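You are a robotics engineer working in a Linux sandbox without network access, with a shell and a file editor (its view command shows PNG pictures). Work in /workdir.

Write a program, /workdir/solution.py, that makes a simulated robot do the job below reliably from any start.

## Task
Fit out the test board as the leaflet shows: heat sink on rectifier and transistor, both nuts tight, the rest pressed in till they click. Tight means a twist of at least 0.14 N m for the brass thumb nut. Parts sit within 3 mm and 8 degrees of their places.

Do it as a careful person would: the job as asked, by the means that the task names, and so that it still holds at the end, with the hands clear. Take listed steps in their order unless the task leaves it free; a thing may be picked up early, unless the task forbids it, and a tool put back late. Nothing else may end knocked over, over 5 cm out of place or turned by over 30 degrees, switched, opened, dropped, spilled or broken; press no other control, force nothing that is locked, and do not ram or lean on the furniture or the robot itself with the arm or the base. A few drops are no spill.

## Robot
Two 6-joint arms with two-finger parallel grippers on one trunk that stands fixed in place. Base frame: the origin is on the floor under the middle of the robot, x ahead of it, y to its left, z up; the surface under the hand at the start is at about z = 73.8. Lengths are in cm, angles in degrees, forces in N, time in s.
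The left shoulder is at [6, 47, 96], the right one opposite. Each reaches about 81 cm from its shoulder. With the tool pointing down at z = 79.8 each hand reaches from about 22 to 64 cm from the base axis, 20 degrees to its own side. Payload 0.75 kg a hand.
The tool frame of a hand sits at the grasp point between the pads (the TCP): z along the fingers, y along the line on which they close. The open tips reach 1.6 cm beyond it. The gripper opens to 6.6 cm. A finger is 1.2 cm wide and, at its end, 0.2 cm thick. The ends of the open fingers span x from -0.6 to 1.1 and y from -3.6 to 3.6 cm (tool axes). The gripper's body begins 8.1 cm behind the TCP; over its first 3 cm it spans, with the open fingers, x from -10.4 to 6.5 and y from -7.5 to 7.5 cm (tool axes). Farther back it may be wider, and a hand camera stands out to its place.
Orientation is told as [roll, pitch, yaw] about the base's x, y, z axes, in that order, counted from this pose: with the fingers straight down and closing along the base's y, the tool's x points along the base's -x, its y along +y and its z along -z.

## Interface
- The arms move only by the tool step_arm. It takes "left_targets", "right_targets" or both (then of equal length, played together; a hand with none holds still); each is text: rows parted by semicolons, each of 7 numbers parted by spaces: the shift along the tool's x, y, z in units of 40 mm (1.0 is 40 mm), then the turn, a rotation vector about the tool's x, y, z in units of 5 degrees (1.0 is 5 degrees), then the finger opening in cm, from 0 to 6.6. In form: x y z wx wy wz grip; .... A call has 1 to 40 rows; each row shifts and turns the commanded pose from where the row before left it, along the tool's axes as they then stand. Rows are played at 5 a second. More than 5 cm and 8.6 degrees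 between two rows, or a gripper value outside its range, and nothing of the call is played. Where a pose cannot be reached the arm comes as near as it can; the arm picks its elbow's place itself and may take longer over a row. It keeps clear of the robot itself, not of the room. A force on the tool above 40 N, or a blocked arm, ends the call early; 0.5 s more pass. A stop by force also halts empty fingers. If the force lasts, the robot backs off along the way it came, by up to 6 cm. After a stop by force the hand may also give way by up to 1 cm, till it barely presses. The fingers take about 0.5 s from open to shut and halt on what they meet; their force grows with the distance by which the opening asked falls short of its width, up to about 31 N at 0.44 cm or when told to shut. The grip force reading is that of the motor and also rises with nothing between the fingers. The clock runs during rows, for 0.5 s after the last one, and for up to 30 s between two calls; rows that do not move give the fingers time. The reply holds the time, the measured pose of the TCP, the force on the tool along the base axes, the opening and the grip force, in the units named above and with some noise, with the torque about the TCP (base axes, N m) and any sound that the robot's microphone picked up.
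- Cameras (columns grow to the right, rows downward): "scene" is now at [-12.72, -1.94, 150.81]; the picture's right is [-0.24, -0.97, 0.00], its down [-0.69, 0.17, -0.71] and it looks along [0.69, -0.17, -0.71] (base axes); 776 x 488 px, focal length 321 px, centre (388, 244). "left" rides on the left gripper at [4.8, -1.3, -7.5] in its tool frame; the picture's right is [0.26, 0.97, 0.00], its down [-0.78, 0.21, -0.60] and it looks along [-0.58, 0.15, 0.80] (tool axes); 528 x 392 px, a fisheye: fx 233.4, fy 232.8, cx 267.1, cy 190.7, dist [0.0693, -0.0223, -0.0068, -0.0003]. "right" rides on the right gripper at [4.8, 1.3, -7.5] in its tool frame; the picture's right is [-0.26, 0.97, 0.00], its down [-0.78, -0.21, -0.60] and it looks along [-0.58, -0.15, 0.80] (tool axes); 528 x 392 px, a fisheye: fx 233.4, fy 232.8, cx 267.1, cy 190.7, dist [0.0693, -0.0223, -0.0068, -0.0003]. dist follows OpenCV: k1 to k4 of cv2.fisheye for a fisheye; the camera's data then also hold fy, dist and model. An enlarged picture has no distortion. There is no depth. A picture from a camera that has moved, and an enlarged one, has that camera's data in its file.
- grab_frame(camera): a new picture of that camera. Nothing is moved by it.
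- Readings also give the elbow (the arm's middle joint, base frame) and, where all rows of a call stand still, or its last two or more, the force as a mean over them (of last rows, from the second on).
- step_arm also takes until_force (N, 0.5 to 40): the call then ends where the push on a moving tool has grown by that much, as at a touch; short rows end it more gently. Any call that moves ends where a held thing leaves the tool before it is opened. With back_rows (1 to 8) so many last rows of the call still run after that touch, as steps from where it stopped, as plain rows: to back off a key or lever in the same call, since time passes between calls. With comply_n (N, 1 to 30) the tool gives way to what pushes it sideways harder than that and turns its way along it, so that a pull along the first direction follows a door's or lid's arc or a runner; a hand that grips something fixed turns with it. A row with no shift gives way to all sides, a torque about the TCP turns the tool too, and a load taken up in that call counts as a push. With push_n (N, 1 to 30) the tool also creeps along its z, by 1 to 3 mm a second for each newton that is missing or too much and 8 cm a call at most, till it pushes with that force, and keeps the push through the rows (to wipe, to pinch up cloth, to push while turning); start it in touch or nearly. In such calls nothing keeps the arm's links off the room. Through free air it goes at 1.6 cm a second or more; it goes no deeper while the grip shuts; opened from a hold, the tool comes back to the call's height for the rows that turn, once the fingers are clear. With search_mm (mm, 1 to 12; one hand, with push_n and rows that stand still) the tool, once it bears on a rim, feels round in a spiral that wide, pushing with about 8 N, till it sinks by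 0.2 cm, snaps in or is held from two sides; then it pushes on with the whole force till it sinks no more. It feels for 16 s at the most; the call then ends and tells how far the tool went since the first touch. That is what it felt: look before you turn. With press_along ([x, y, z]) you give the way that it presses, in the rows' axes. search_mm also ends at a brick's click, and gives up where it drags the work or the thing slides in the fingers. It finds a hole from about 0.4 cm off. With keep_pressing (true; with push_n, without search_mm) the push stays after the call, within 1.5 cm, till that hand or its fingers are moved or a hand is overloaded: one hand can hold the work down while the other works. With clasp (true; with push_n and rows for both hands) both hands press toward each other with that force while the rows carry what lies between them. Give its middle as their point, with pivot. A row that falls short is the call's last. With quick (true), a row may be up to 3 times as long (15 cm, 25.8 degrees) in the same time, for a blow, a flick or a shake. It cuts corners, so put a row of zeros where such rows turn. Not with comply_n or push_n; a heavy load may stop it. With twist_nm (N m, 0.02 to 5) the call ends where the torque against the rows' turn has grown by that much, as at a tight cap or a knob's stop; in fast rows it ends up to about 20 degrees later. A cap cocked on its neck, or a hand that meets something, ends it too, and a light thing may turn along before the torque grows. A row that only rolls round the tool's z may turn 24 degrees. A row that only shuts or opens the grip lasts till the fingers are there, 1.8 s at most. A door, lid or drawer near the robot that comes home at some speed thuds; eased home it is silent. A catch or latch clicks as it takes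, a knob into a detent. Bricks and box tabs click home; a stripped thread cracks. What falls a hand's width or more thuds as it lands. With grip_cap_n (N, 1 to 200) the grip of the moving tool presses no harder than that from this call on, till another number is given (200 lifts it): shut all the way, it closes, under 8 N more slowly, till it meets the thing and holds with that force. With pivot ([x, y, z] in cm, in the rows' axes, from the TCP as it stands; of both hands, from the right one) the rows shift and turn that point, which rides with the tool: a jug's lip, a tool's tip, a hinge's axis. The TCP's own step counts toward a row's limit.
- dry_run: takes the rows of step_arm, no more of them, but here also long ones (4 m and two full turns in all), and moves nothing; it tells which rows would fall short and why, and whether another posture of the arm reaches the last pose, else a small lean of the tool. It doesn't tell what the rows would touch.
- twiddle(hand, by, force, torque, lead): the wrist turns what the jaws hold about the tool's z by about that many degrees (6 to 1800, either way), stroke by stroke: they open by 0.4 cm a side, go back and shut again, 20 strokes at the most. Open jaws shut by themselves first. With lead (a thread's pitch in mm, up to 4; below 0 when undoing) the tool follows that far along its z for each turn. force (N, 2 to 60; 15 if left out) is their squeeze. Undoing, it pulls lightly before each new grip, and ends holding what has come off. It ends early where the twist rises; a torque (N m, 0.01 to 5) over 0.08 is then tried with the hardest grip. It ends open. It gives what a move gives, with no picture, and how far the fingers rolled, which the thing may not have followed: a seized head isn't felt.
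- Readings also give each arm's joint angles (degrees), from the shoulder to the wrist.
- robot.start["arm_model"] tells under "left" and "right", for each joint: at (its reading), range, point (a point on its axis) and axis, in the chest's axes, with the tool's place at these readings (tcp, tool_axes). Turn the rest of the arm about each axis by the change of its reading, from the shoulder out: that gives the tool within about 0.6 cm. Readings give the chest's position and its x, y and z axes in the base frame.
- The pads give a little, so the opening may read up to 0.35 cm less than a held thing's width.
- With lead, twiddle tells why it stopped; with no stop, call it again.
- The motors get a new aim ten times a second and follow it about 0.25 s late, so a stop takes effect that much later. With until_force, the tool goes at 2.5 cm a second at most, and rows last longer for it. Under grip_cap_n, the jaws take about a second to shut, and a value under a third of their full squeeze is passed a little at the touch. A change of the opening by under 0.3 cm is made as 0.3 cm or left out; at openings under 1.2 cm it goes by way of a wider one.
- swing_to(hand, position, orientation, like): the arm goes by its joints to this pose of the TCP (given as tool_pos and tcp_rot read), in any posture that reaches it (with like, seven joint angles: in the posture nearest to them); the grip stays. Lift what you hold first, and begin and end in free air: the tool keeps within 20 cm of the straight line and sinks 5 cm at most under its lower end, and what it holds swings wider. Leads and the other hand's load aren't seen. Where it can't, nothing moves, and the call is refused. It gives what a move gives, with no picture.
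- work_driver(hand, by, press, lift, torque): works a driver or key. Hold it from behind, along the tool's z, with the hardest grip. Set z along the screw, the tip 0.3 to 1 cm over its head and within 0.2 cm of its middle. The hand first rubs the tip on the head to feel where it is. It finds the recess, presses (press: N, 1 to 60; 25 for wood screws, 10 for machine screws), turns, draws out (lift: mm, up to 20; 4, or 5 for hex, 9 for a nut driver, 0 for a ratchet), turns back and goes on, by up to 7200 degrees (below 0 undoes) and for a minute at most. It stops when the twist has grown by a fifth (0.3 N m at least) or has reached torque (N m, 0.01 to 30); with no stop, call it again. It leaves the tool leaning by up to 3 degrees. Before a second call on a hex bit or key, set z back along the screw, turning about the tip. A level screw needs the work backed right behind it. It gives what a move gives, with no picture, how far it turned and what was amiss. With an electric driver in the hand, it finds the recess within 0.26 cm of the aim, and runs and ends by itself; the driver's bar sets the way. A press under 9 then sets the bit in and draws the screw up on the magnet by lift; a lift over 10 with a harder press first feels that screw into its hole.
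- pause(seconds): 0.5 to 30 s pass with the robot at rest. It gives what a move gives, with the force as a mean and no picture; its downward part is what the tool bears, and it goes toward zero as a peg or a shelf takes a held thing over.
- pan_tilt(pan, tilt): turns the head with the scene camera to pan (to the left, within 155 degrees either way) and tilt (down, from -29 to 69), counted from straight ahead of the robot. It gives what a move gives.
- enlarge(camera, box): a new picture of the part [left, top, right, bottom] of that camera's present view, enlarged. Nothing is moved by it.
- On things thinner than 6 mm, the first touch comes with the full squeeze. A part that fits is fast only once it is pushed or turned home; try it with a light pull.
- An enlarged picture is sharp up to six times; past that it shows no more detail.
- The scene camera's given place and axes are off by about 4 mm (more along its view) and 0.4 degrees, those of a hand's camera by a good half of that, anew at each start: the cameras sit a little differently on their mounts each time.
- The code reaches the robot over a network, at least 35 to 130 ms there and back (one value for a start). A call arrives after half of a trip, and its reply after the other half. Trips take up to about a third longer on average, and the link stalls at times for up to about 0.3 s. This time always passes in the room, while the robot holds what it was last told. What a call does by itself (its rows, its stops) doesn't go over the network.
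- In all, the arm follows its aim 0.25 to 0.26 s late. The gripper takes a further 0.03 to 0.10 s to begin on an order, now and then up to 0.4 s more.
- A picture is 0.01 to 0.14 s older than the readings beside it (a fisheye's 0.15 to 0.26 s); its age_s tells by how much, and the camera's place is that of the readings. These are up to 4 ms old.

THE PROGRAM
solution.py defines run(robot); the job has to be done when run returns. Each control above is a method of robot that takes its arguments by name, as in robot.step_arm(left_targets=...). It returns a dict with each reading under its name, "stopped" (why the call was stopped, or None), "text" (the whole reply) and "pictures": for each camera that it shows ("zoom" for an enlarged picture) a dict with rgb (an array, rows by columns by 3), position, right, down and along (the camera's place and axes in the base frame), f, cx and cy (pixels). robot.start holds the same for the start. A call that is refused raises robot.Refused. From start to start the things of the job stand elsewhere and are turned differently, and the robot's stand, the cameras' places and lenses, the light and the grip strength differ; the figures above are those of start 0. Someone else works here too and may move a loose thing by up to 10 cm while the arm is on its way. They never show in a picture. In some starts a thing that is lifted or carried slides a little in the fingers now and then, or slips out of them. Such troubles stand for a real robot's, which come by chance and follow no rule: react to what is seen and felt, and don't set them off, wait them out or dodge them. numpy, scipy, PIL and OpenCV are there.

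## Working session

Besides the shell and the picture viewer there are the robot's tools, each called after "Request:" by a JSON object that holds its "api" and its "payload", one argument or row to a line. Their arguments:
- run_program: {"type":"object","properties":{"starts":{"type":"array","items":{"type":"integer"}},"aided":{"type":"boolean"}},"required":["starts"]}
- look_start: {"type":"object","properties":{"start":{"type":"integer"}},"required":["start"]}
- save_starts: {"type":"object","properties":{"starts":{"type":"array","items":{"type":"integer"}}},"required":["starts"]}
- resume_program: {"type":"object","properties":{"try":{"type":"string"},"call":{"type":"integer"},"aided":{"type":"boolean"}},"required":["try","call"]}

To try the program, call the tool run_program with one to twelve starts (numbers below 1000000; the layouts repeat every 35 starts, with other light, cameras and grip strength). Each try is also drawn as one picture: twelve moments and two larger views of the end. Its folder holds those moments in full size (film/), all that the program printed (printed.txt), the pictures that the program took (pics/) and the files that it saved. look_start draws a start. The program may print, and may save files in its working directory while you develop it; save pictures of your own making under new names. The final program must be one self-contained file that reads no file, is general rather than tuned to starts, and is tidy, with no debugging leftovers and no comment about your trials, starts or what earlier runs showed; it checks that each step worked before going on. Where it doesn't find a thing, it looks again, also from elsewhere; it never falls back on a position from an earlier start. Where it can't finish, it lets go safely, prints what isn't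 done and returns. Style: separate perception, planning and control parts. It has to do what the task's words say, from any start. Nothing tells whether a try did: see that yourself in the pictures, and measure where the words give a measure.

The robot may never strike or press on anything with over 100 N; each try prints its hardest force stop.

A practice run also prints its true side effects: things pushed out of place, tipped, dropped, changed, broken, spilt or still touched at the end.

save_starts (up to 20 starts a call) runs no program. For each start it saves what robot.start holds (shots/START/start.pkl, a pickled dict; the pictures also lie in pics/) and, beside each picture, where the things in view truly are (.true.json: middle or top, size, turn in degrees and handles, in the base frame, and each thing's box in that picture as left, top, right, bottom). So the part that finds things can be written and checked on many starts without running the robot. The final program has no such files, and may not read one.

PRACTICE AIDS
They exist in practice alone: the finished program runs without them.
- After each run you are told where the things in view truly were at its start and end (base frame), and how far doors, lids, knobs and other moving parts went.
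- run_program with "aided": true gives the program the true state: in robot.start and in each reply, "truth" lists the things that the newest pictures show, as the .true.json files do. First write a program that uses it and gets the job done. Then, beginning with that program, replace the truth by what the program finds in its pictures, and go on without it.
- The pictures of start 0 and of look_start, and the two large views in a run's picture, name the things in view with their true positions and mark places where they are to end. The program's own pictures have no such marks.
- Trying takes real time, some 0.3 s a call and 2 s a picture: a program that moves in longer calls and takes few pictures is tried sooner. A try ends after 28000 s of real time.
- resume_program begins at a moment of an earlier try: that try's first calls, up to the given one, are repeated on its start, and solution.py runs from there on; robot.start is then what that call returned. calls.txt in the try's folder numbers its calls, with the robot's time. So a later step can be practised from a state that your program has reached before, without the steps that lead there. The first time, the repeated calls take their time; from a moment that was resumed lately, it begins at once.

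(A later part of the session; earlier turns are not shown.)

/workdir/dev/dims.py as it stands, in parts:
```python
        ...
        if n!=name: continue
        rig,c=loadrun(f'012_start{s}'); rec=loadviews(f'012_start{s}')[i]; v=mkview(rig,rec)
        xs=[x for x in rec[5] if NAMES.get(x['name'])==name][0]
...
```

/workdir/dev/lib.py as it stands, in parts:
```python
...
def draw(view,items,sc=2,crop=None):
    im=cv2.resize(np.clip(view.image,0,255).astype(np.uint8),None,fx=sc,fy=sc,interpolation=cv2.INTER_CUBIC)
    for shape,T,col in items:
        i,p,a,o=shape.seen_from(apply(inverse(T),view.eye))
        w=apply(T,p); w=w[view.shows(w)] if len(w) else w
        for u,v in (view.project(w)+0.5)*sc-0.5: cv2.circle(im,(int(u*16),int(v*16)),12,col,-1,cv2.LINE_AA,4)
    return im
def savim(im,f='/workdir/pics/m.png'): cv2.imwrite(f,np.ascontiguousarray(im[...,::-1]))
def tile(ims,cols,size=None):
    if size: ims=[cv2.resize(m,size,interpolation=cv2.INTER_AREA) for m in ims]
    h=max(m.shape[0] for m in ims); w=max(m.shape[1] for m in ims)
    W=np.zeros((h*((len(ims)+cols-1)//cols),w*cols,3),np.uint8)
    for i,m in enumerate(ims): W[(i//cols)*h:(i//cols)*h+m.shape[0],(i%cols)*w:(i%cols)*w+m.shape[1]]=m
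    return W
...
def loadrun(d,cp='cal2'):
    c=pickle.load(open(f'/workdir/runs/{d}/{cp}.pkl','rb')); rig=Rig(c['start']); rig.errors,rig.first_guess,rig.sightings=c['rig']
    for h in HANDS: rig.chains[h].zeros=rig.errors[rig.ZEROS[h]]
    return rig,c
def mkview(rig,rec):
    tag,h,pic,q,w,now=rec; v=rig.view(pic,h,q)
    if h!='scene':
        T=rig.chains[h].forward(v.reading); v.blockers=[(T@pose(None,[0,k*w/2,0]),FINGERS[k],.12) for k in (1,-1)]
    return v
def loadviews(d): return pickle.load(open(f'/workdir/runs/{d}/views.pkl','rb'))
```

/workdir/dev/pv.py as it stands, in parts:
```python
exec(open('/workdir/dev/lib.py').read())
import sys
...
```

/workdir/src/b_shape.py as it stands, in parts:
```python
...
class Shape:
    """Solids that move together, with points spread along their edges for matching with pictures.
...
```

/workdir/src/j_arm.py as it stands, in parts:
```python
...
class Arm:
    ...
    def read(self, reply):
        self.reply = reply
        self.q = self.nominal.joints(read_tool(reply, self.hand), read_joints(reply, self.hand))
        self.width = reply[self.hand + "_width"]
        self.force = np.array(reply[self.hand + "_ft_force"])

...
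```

View /workdir/pics/m.png

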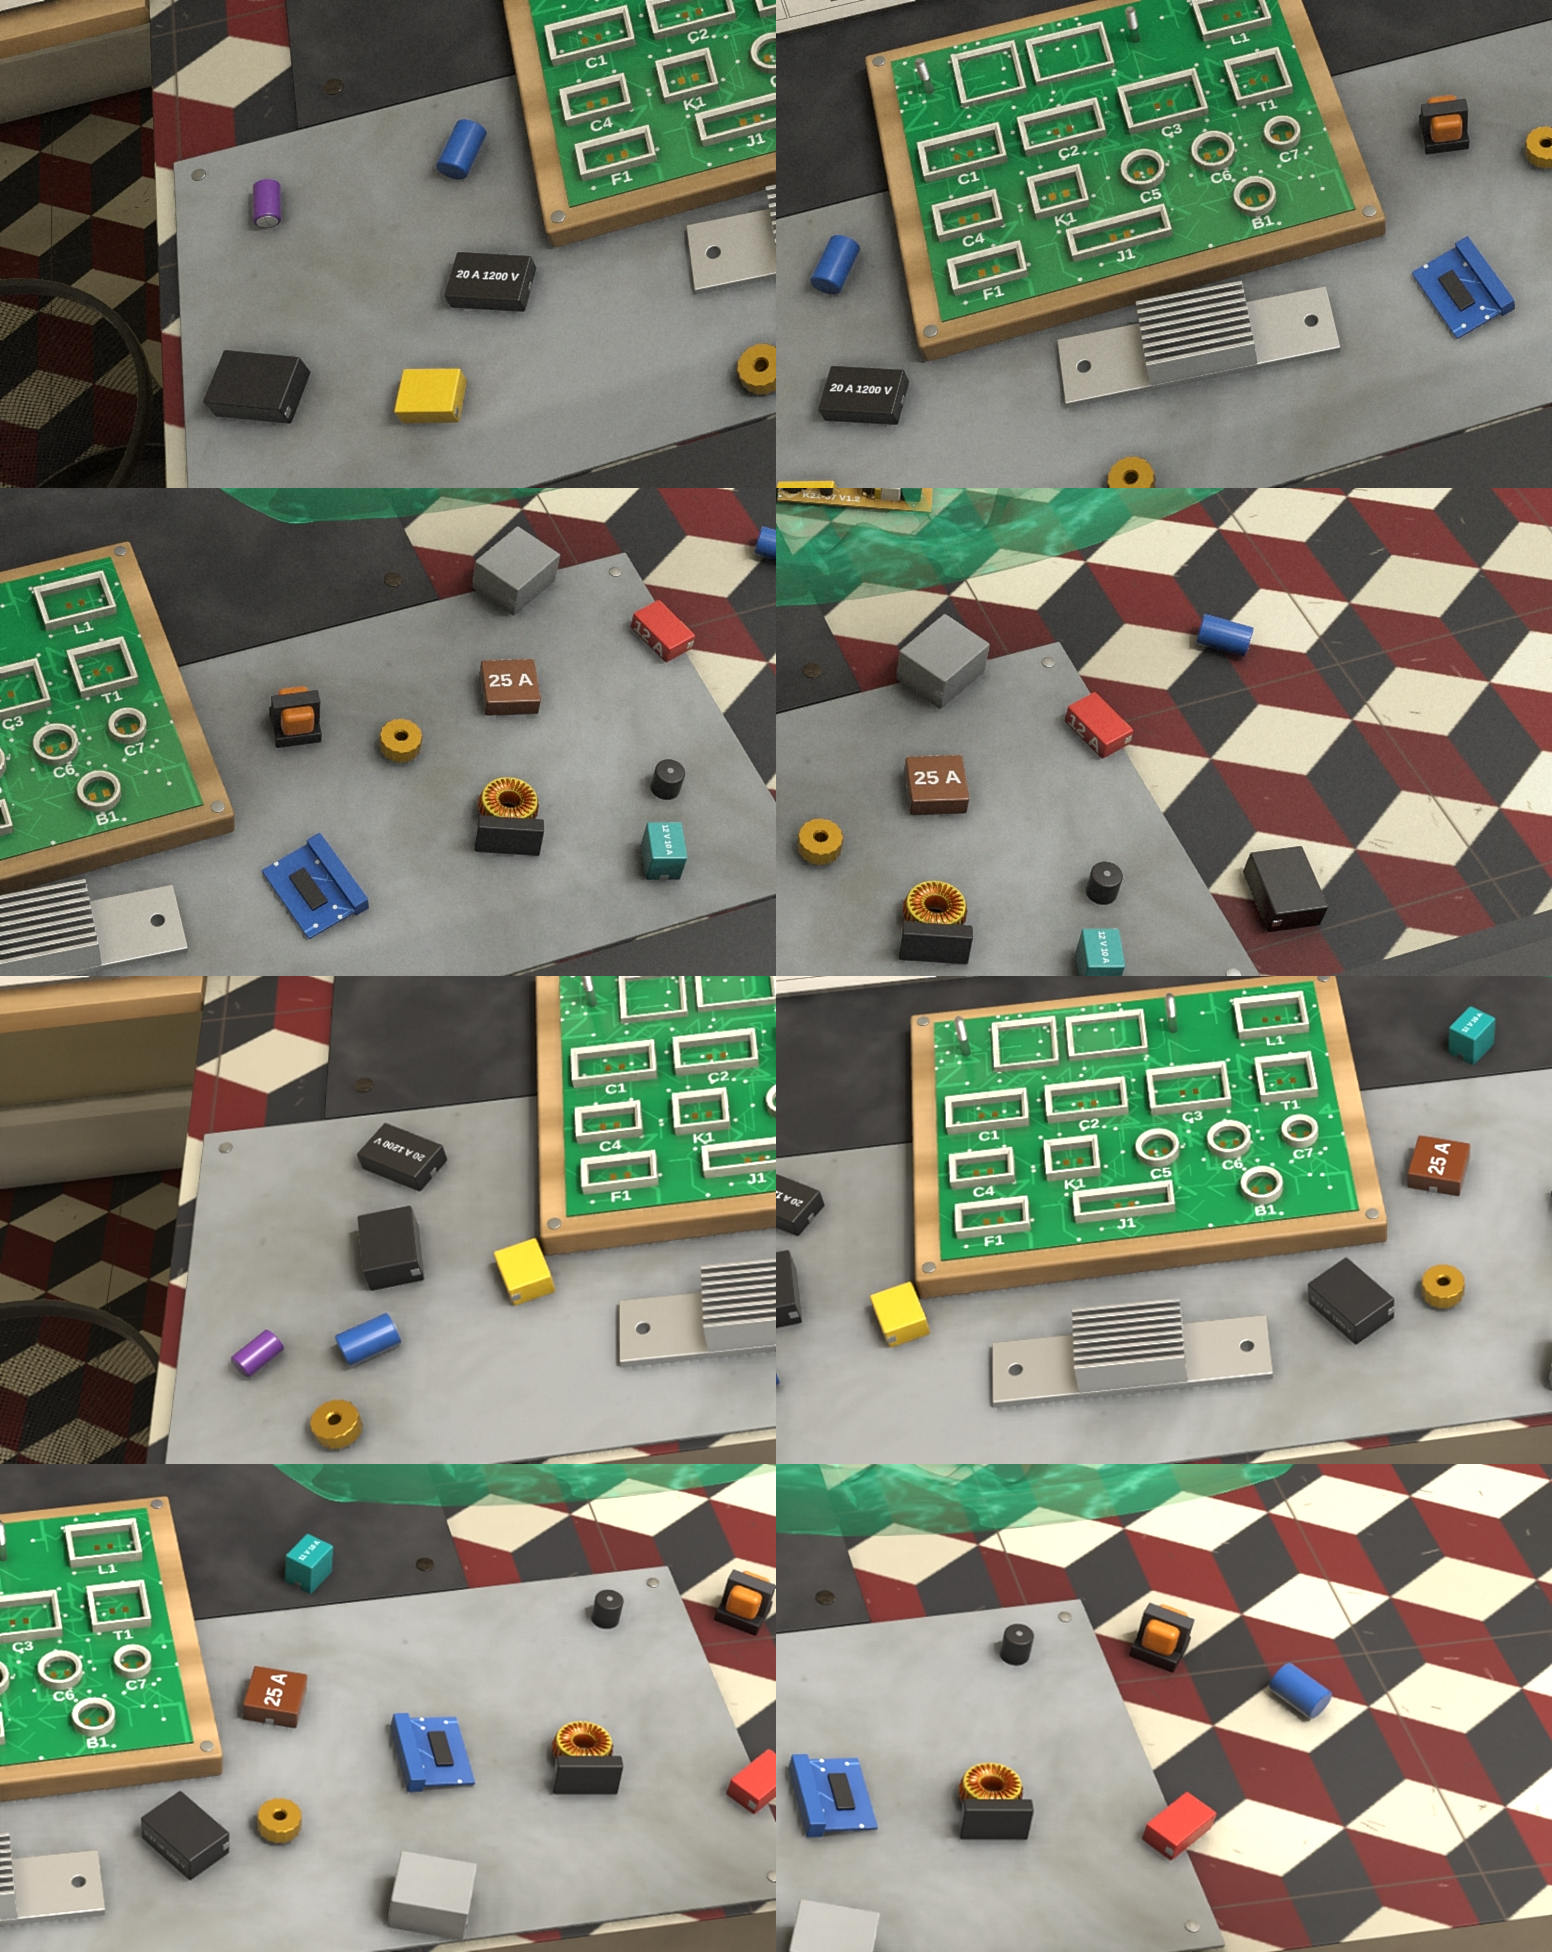

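```bash
cd /workdir && python3 - <<'E'
exec(open('/workdir/dev/lib.py').read())
ims=[]
for s,idx in ((14,(3,18,22)),(7,(9,27,31))):
    rig,c=loadrun(f'012_start{s}'); V=loadviews(f'012_start{s}')
    for i in idx:
        v=mkview(rig,V[i]); B=v.blockers; v.blockers=[]; v.image=255*(v.image/255)**.5
        im=draw(v,[(Shape(b[1]),b[0],(255,0,0)) for b in B],1); cv2.putText(im,str(V[i][4]),(4,14),0,.5,(255,255,0)); ims.append(im)
savim(tile(ims,3))
E
```

```text
(no output)
```

View /workdir/pics/m.png

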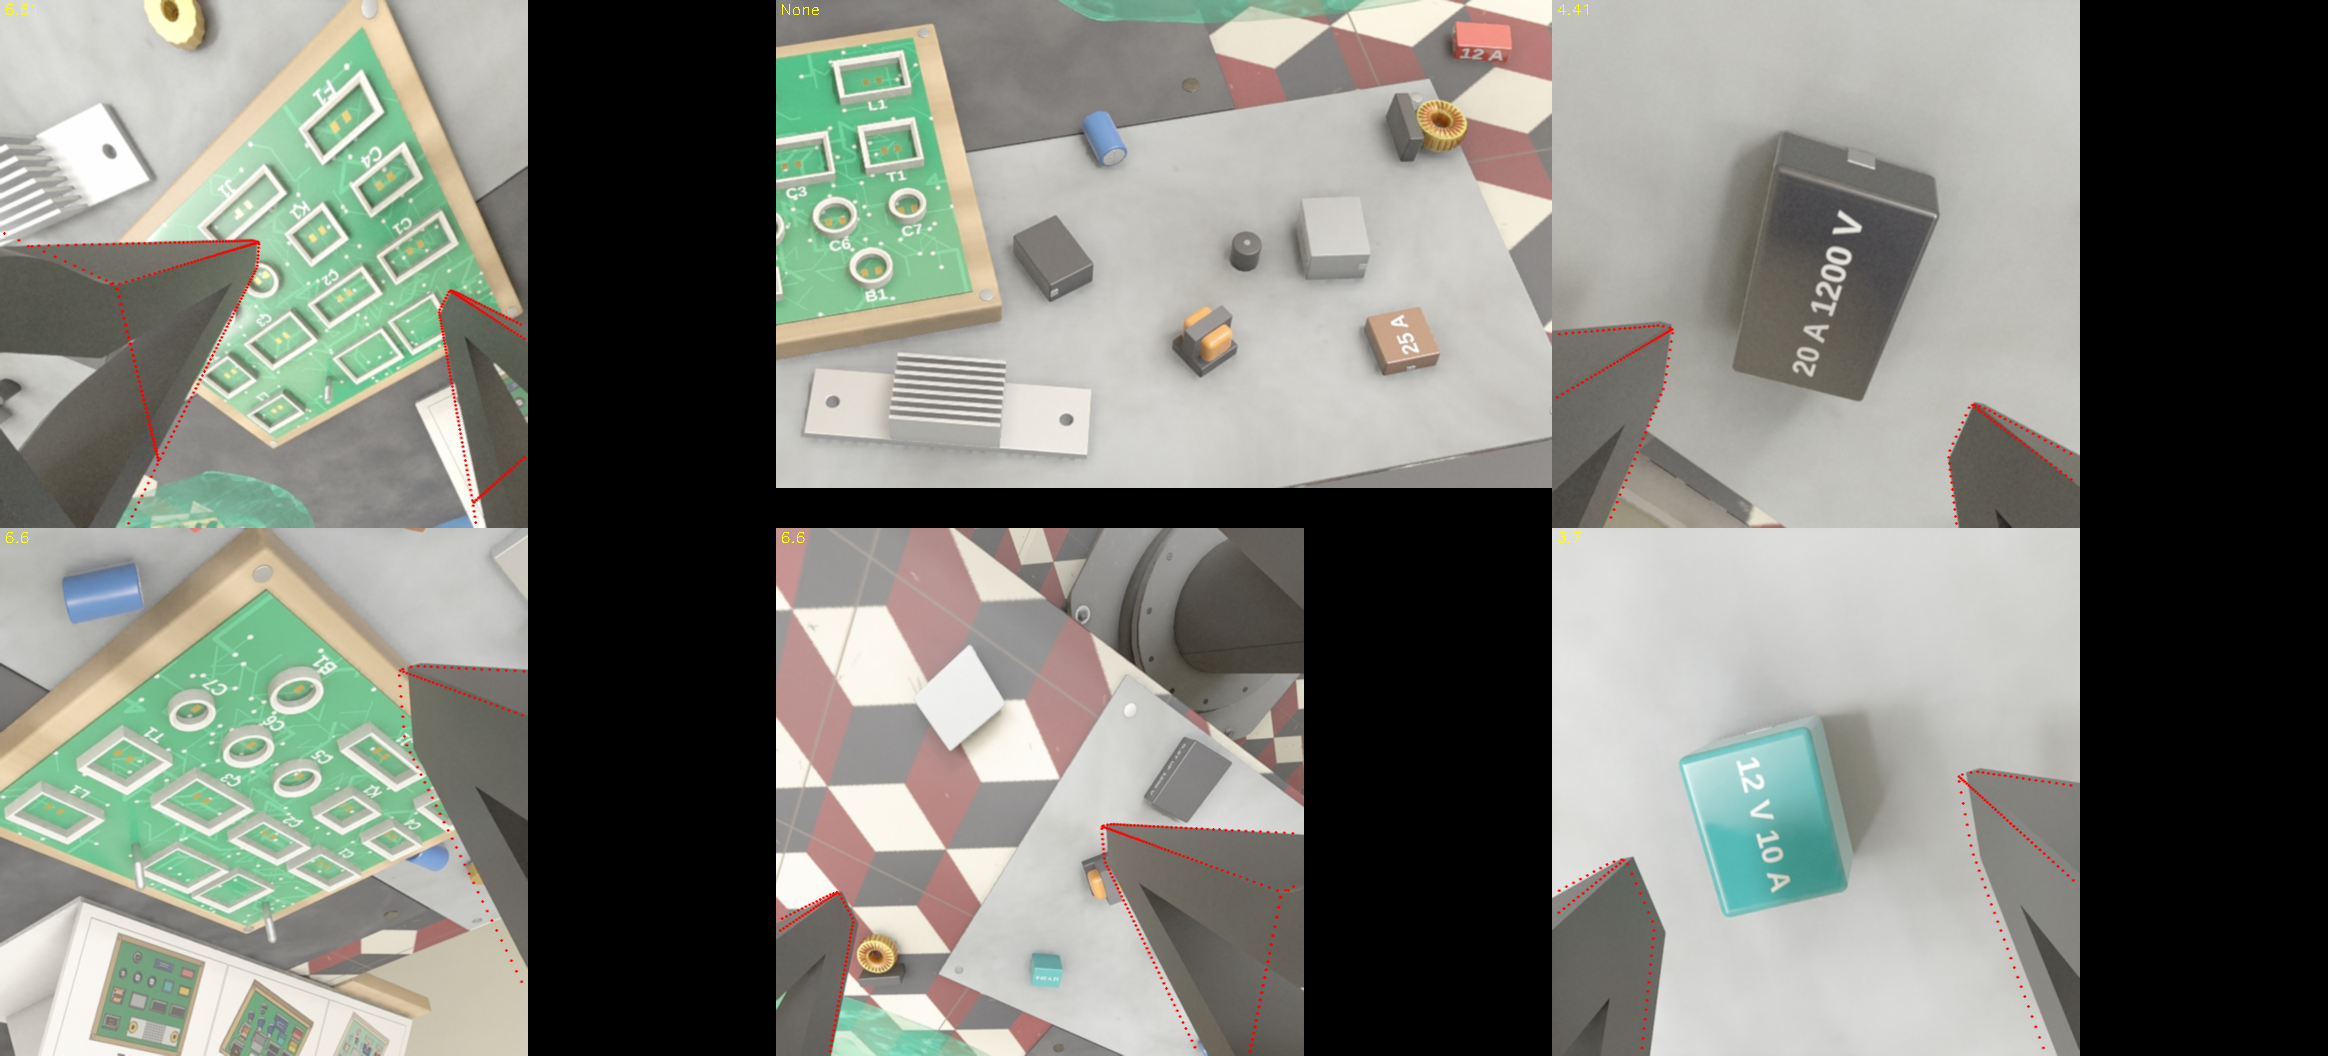

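```bash
cd /workdir && ls -la src dev && wc -l src/*.py dev/harness.py && cat src/a_geom.py src/b_shape.py
```

```text
dev:
total 348
drwxr-xr-x 2 agent agent  4096 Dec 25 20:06 .
drwxr-xr-x 9 agent agent  4096 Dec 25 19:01 ..
-rw-r--r-- 1 agent agent  2242 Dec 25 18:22 base0.py
-rw-r--r-- 1 agent agent 25741 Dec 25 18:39 bfit.pkl
-rw-r--r-- 1 agent agent  1687 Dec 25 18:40 board.pkl
-rw-r--r-- 1 agent agent  1033 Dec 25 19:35 crop.py
-rw-r--r-- 1 agent agent  3082 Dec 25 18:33 devarm.py
-rw-r--r-- 1 agent agent  3378 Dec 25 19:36 dims.py
-rw-r--r-- 1 agent agent  1302 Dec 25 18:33 e1.py
-rw-r--r-- 1 agent agent  1308 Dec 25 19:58 e10.py
-rw-r--r-- 1 agent agent   791 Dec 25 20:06 e11.py
-rw-r--r-- 1 agent agent  1839 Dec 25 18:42 e2.py
-rw-r--r-- 1 agent agent  1037 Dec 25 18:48 e3.py
-rw-r--r-- 1 agent agent   598 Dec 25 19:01 e4.py
-rw-r--r-- 1 agent agent   871 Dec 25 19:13 e5.py
-rw-r--r-- 1 agent agent  1717 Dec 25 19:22 e6.py
-rw-r--r-- 1 agent agent  1196 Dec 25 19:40 e7.py
-rw-r--r-- 1 agent agent   587 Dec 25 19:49 e8.py
-rw-r--r-- 1 agent agent  1081 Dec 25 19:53 e9.py
-rw-r--r-- 1 agent agent 11949 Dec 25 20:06 harness.py
-rw-r--r-- 1 agent agent  2553 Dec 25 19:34 lib.py
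-rwxr-xr-x 1 agent agent   105 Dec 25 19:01 mk.sh
-rw-r--r-- 1 agent agent   416 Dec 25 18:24 mont.py
-rw-r--r-- 1 agent agent 94026 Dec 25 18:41 obs.pkl
-rw-r--r-- 1 agent agent   415 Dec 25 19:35 ov.py
-rw-r--r-- 1 agent agent 36351 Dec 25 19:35 partfits.pkl
-rw-r--r-- 1 agent agent  2351 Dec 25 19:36 pf_choke.pkl
-rw-r--r-- 1 agent agent  2600 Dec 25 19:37 pf_contr.pkl
-rw-r--r-- 1 agent agent  2597 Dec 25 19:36 pf_heat .pkl
-rw-r--r-- 1 agent agent  2599 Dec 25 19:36 pf_trans.pkl
-rw-r--r-- 1 agent agent   395 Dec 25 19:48 pv.py
-rw-r--r-- 1 agent agent  1267 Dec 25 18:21 q1.py
-rw-r--r-- 1 agent agent  1279 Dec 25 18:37 q2.py
-rw-r--r-- 1 agent agent  2994 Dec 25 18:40 q3.py
-rw-r--r-- 1 agent agent  1968 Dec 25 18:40 q4.py
-rw-r--r-- 1 agent agent  1347 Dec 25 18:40 q5.py
-rw-r--r-- 1 agent agent  2204 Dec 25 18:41 q6.py
-rw-r--r-- 1 agent agent  1470 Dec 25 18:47 q7.py
-rw-r--r-- 1 agent agent  1522 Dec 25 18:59 r1.py
-rw-r--r-- 1 agent agent   379 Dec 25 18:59 r2.py
-rw-r--r-- 1 agent agent  1264 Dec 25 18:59 r3.py
-rw-r--r-- 1 agent agent   802 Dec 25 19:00 r4.py
-rw-r--r-- 1 agent agent  1521 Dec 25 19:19 r5.py
-rw-r--r-- 1 agent agent  1560 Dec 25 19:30 r6.py
-rw-r--r-- 1 agent agent  2742 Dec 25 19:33 r7.py
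-rw-r--r-- 1 agent agent   780 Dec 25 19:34 recal.py
-rw-r--r-- 1 agent agent   601 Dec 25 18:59 rig0.pkl
-rw-r--r-- 1 agent agent   601 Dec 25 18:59 rig12.pkl
-rw-r--r-- 1 agent agent   601 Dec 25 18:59 rig5.pkl

src:
total 80
drwxr-xr-x 2 agent agent  4096 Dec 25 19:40 .
drwxr-xr-x 9 agent agent  4096 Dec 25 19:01 ..
-rw-r--r-- 1 agent agent  2348 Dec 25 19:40 a_geom.py
-rw-r--r-- 1 agent agent  5863 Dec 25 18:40 b_shape.py
-rw-r--r-- 1 agent agent  9261 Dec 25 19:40 c_models.py
-rw-r--r-- 1 agent agent  8471 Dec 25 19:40 d_view.py
-rw-r--r-- 1 agent agent  5469 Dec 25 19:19 e_kin.py
-rw-r--r-- 1 agent agent  6323 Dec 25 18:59 f_rig.py
-rw-r--r-- 1 agent agent 10883 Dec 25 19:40 h_plan.py
-rw-r--r-- 1 agent agent  5310 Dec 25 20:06 j_arm.py
   89 src/a_geom.py
  116 src/b_shape.py
  199 src/c_models.py
  158 src/d_view.py
  104 src/e_kin.py
  122 src/f_rig.py
  197 src/h_plan.py
  108 src/j_arm.py
  176 dev/harness.py
 1269 total
"""Fits out the test board: finds the parts, plans grasps and regrasps, and builds it step by step.

Lengths are in cm and angles in degrees unless a name says otherwise; poses are 4x4 matrices.
"""
import copy
import itertools
import math

import cv2
import numpy as np
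from scipy.spatial import ConvexHull
from scipy.spatial.transform import Rotation

# =============================================================================================
# Geometry
# =============================================================================================

UP = np.array([0.0, 0.0, 1.0])


def turn(axis, angle):
    """Rotation matrix about 'x', 'y' or 'z'."""
    c, s = math.cos(math.radians(angle)), math.sin(math.radians(angle))
    if axis == "x":
        return np.array([[1, 0, 0], [0, c, -s], [0, s, c]])
    if axis == "y":
        return np.array([[c, 0, s], [0, 1, 0], [-s, 0, c]])
    return np.array([[c, -s, 0], [s, c, 0], [0, 0, 1]])


def pose(rot=None, at=(0.0, 0.0, 0.0)):
    out = np.eye(4)
    if rot is not None:
        out[:3, :3] = rot
    out[:3, 3] = at
    return out


def inverse(T):
    return pose(T[:3, :3].T, -T[:3, :3].T @ T[:3, 3])


def apply(T, points):
    return np.asarray(points, float) @ T[:3, :3].T + T[:3, 3]


def apply_each(poses, points):
    """The same points under each of many poses."""
    return points @ poses[..., :3, :3].swapaxes(-1, -2) + poses[..., None, :3, 3]


def shifted(T, by):
    return pose(T[:3, :3], T[:3, 3] + by)


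def from_rotvec(vec):
    return Rotation.from_rotvec(vec, degrees=True).as_matrix()


def to_rotvec(rot):
    return Rotation.from_matrix(rot).as_rotvec(degrees=True)


def nudged(T, step):
    """T shifted by step[:3] and turned about its own origin by step[3:], both in outer axes."""
    return pose(from_rotvec(step[3:]) @ T[:3, :3], T[:3, 3] + step[:3])


def difference(goal, T):
    """The step with which nudged(T, step) equals goal."""
    return np.r_[goal[:3, 3] - T[:3, 3], to_rotvec(goal[:3, :3] @ T[:3, :3].T)]


def norm(v):
    return float(np.linalg.norm(v))


def unit(v):
    v = np.asarray(v, float)
    return v / np.maximum(np.linalg.norm(v, axis=-1, keepdims=True), 1e-9)


def angle_between(a, b):
    return math.degrees(math.acos(np.clip(unit(a) @ unit(b), -1, 1)))


def wrapped(angle):
    return (angle + 180.0) % 360.0 - 180.0


# =============================================================================================
# Models: convex solids and shapes made of them
# =============================================================================================

RIDGE, HOLLOW, GRADED = 0, 1, 2


class Solid:
    """A convex body, given by its corners. Edges between nearly level faces count as smooth."""

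    def __init__(self, corners, colour=None, radius=0.0):
        self.corners = np.asarray(corners, float)
        self.colour, self.radius = colour, radius
        self.hull = ConvexHull(self.corners)
        _, first = np.unique(np.round(self.hull.equations, 4) + 0.0, axis=0, return_index=True)
        self.planes = self.hull.equations[np.sort(first)]
        self.middle = self.corners.mean(0)
        self.reach = float(np.linalg.norm(self.corners - self.middle, axis=1).max())

    def edges(self):
        """Ends and face normals of each edge."""
        hull, found = self.hull, []
        for i, neighbours in enumerate(hull.neighbors):
            for k, j in enumerate(neighbours):
                n1, n2 = hull.equations[i, :3], hull.equations[j, :3]
                if j > i and n1 @ n2 < 0.9999:
                    a, b = self.corners[np.delete(hull.simplices[i], k)]
                    found.append((a, b, n1, n2))
        return found

    def depth(self, points):
        """Distance of points outside the solid (a lower bound); negative inside."""
        return (points @ self.planes[:, :3].T + self.planes[:, 3]).max(-1)

    def hides(self, points, eye, shrink=0.01):
        """Which points the solid hides from the eye."""
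        rays = eye - points
        along = np.clip(((self.middle - points) * rays).sum(1) / (rays * rays).sum(1), 0, 1)
        near = np.flatnonzero(np.linalg.norm(points + rays * along[:, None] - self.middle, axis=1) < self.reach)
        hidden = np.zeros(len(points), bool)
        if len(near):
            out = points[near] @ self.planes[:, :3].T + self.planes[:, 3] + shrink
            rate = rays[near] @ self.planes[:, :3].T
            cross = -out / np.where(np.abs(rate) < 1e-9, 1e-9, rate)
            enter = np.where(rate <= -1e-9, cross, 0.0).max(1)
            leave = np.where(rate > -1e-9, cross, 1.0).min(1)
            hidden[near] = np.maximum(enter, 0.0) < np.minimum(leave, 1.0)
        return hidden


def block(size, at=(0, 0, 0), colour=None, radius=0.0):
    signs = np.array(list(itertools.product((-0.5, 0.5), repeat=3)))
    return Solid(signs * size + at, colour, radius)


def circle(diameter, count=32):
    angles = (np.arange(count) + 0.5) * 2 * np.pi / count
    return np.c_[np.cos(angles), np.sin(angles), np.zeros(count)] * diameter / 2


def drum(diameter, height, at=(0, 0, 0), colour=None, axis="z", radius=0.0):
    ring = circle(diameter)
    corners = np.vstack([ring - UP * height / 2, ring + UP * height / 2])
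    return Solid((corners if axis == "z" else corners[:, [0, 2, 1]]) + at, colour, radius)


class Shape:
    """Solids that move together, with points spread along their edges for matching with pictures.

    Further lines may be given, each by its ends, its two face normals and its kind: RIDGE or
    HOLLOW, plus GRADED if its first face is always the redder or lighter side in a picture.
    """

    def __init__(self, solids, lines=(), spacing=0.12):
        self.solids = list(solids)
        edges = [(*edge, RIDGE, solid.radius) for solid in self.solids for edge in solid.edges()]
        columns = []
        for a, b, n1, n2, kind, radius in edges + [(*line, 0.0) for line in lines]:
            a, b = np.asarray(a, float), np.asarray(b, float)
            length, tangent = norm(b - a), unit(b - a)
            trim = min(radius, length / 4) if length > 0.5 else 0.0
            count = max(1, round((length - 2 * trim) / spacing))
            smooth = np.dot(n1, n2) > 0.95
            radius = 0.0 if smooth else radius
            inset = radius * (np.add(n1, n2)) / (1 + np.dot(n1, n2))
            for share in (np.arange(count) + 0.5) / count:
                columns.append(np.r_[a + tangent * (trim + share * (length - 2 * trim)) - inset, tangent, n1, n2,
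                                     radius, smooth, kind, length / count])
        table = np.array(columns)
        for solid in self.solids:
            table = table[solid.depth(table[:, :3]) > -0.012 - 1.01 * table[:, 12]]
        self.points, self.tangents, self.first, self.second = (table[:, i:i + 3] for i in (0, 3, 6, 9))
        self.radii, self.lengths = table[:, 12], table[:, 15]
        kinds = table[:, 14].astype(int)
        self.smooth, self.hollow, self.graded = table[:, 13] > 0, kinds & HOLLOW > 0, kinds & GRADED > 0

    def seen_from(self, eye):
        """Index, place, outward direction and outline flag of the edge points that an eye sees."""
        rays = unit(eye - self.points)
        one, two = (self.first * rays).sum(1), (self.second * rays).sum(1)
        outline = ((one > 0) != (two > 0)) & ~self.hollow
        crease = (np.minimum(one, two) > 0.12) & ~self.smooth
        index = np.flatnonzero(outline | crease)
        outline = outline[index]
        middle = unit(self.first[index] + self.second[index])
        across = unit(np.cross(self.tangents[index], rays[index]))
        away = np.where(outline[:, None] & ~self.graded[index, None], middle, self.second[index] - self.first[index])
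        away[self.hollow[index]] *= -1
        across *= np.where((across * away).sum(1) < 0, -1.0, 1.0)[:, None]
        points = self.points[index] + np.where(outline[:, None], across, middle) * self.radii[index, None]
        keep = np.ones(len(index), bool)
        for solid in self.solids:
            keep[keep] = ~solid.hides(points[keep], eye, 0.015 + 0.6 * solid.radius)
        return index[keep], points[keep], across[keep], outline[keep]
```

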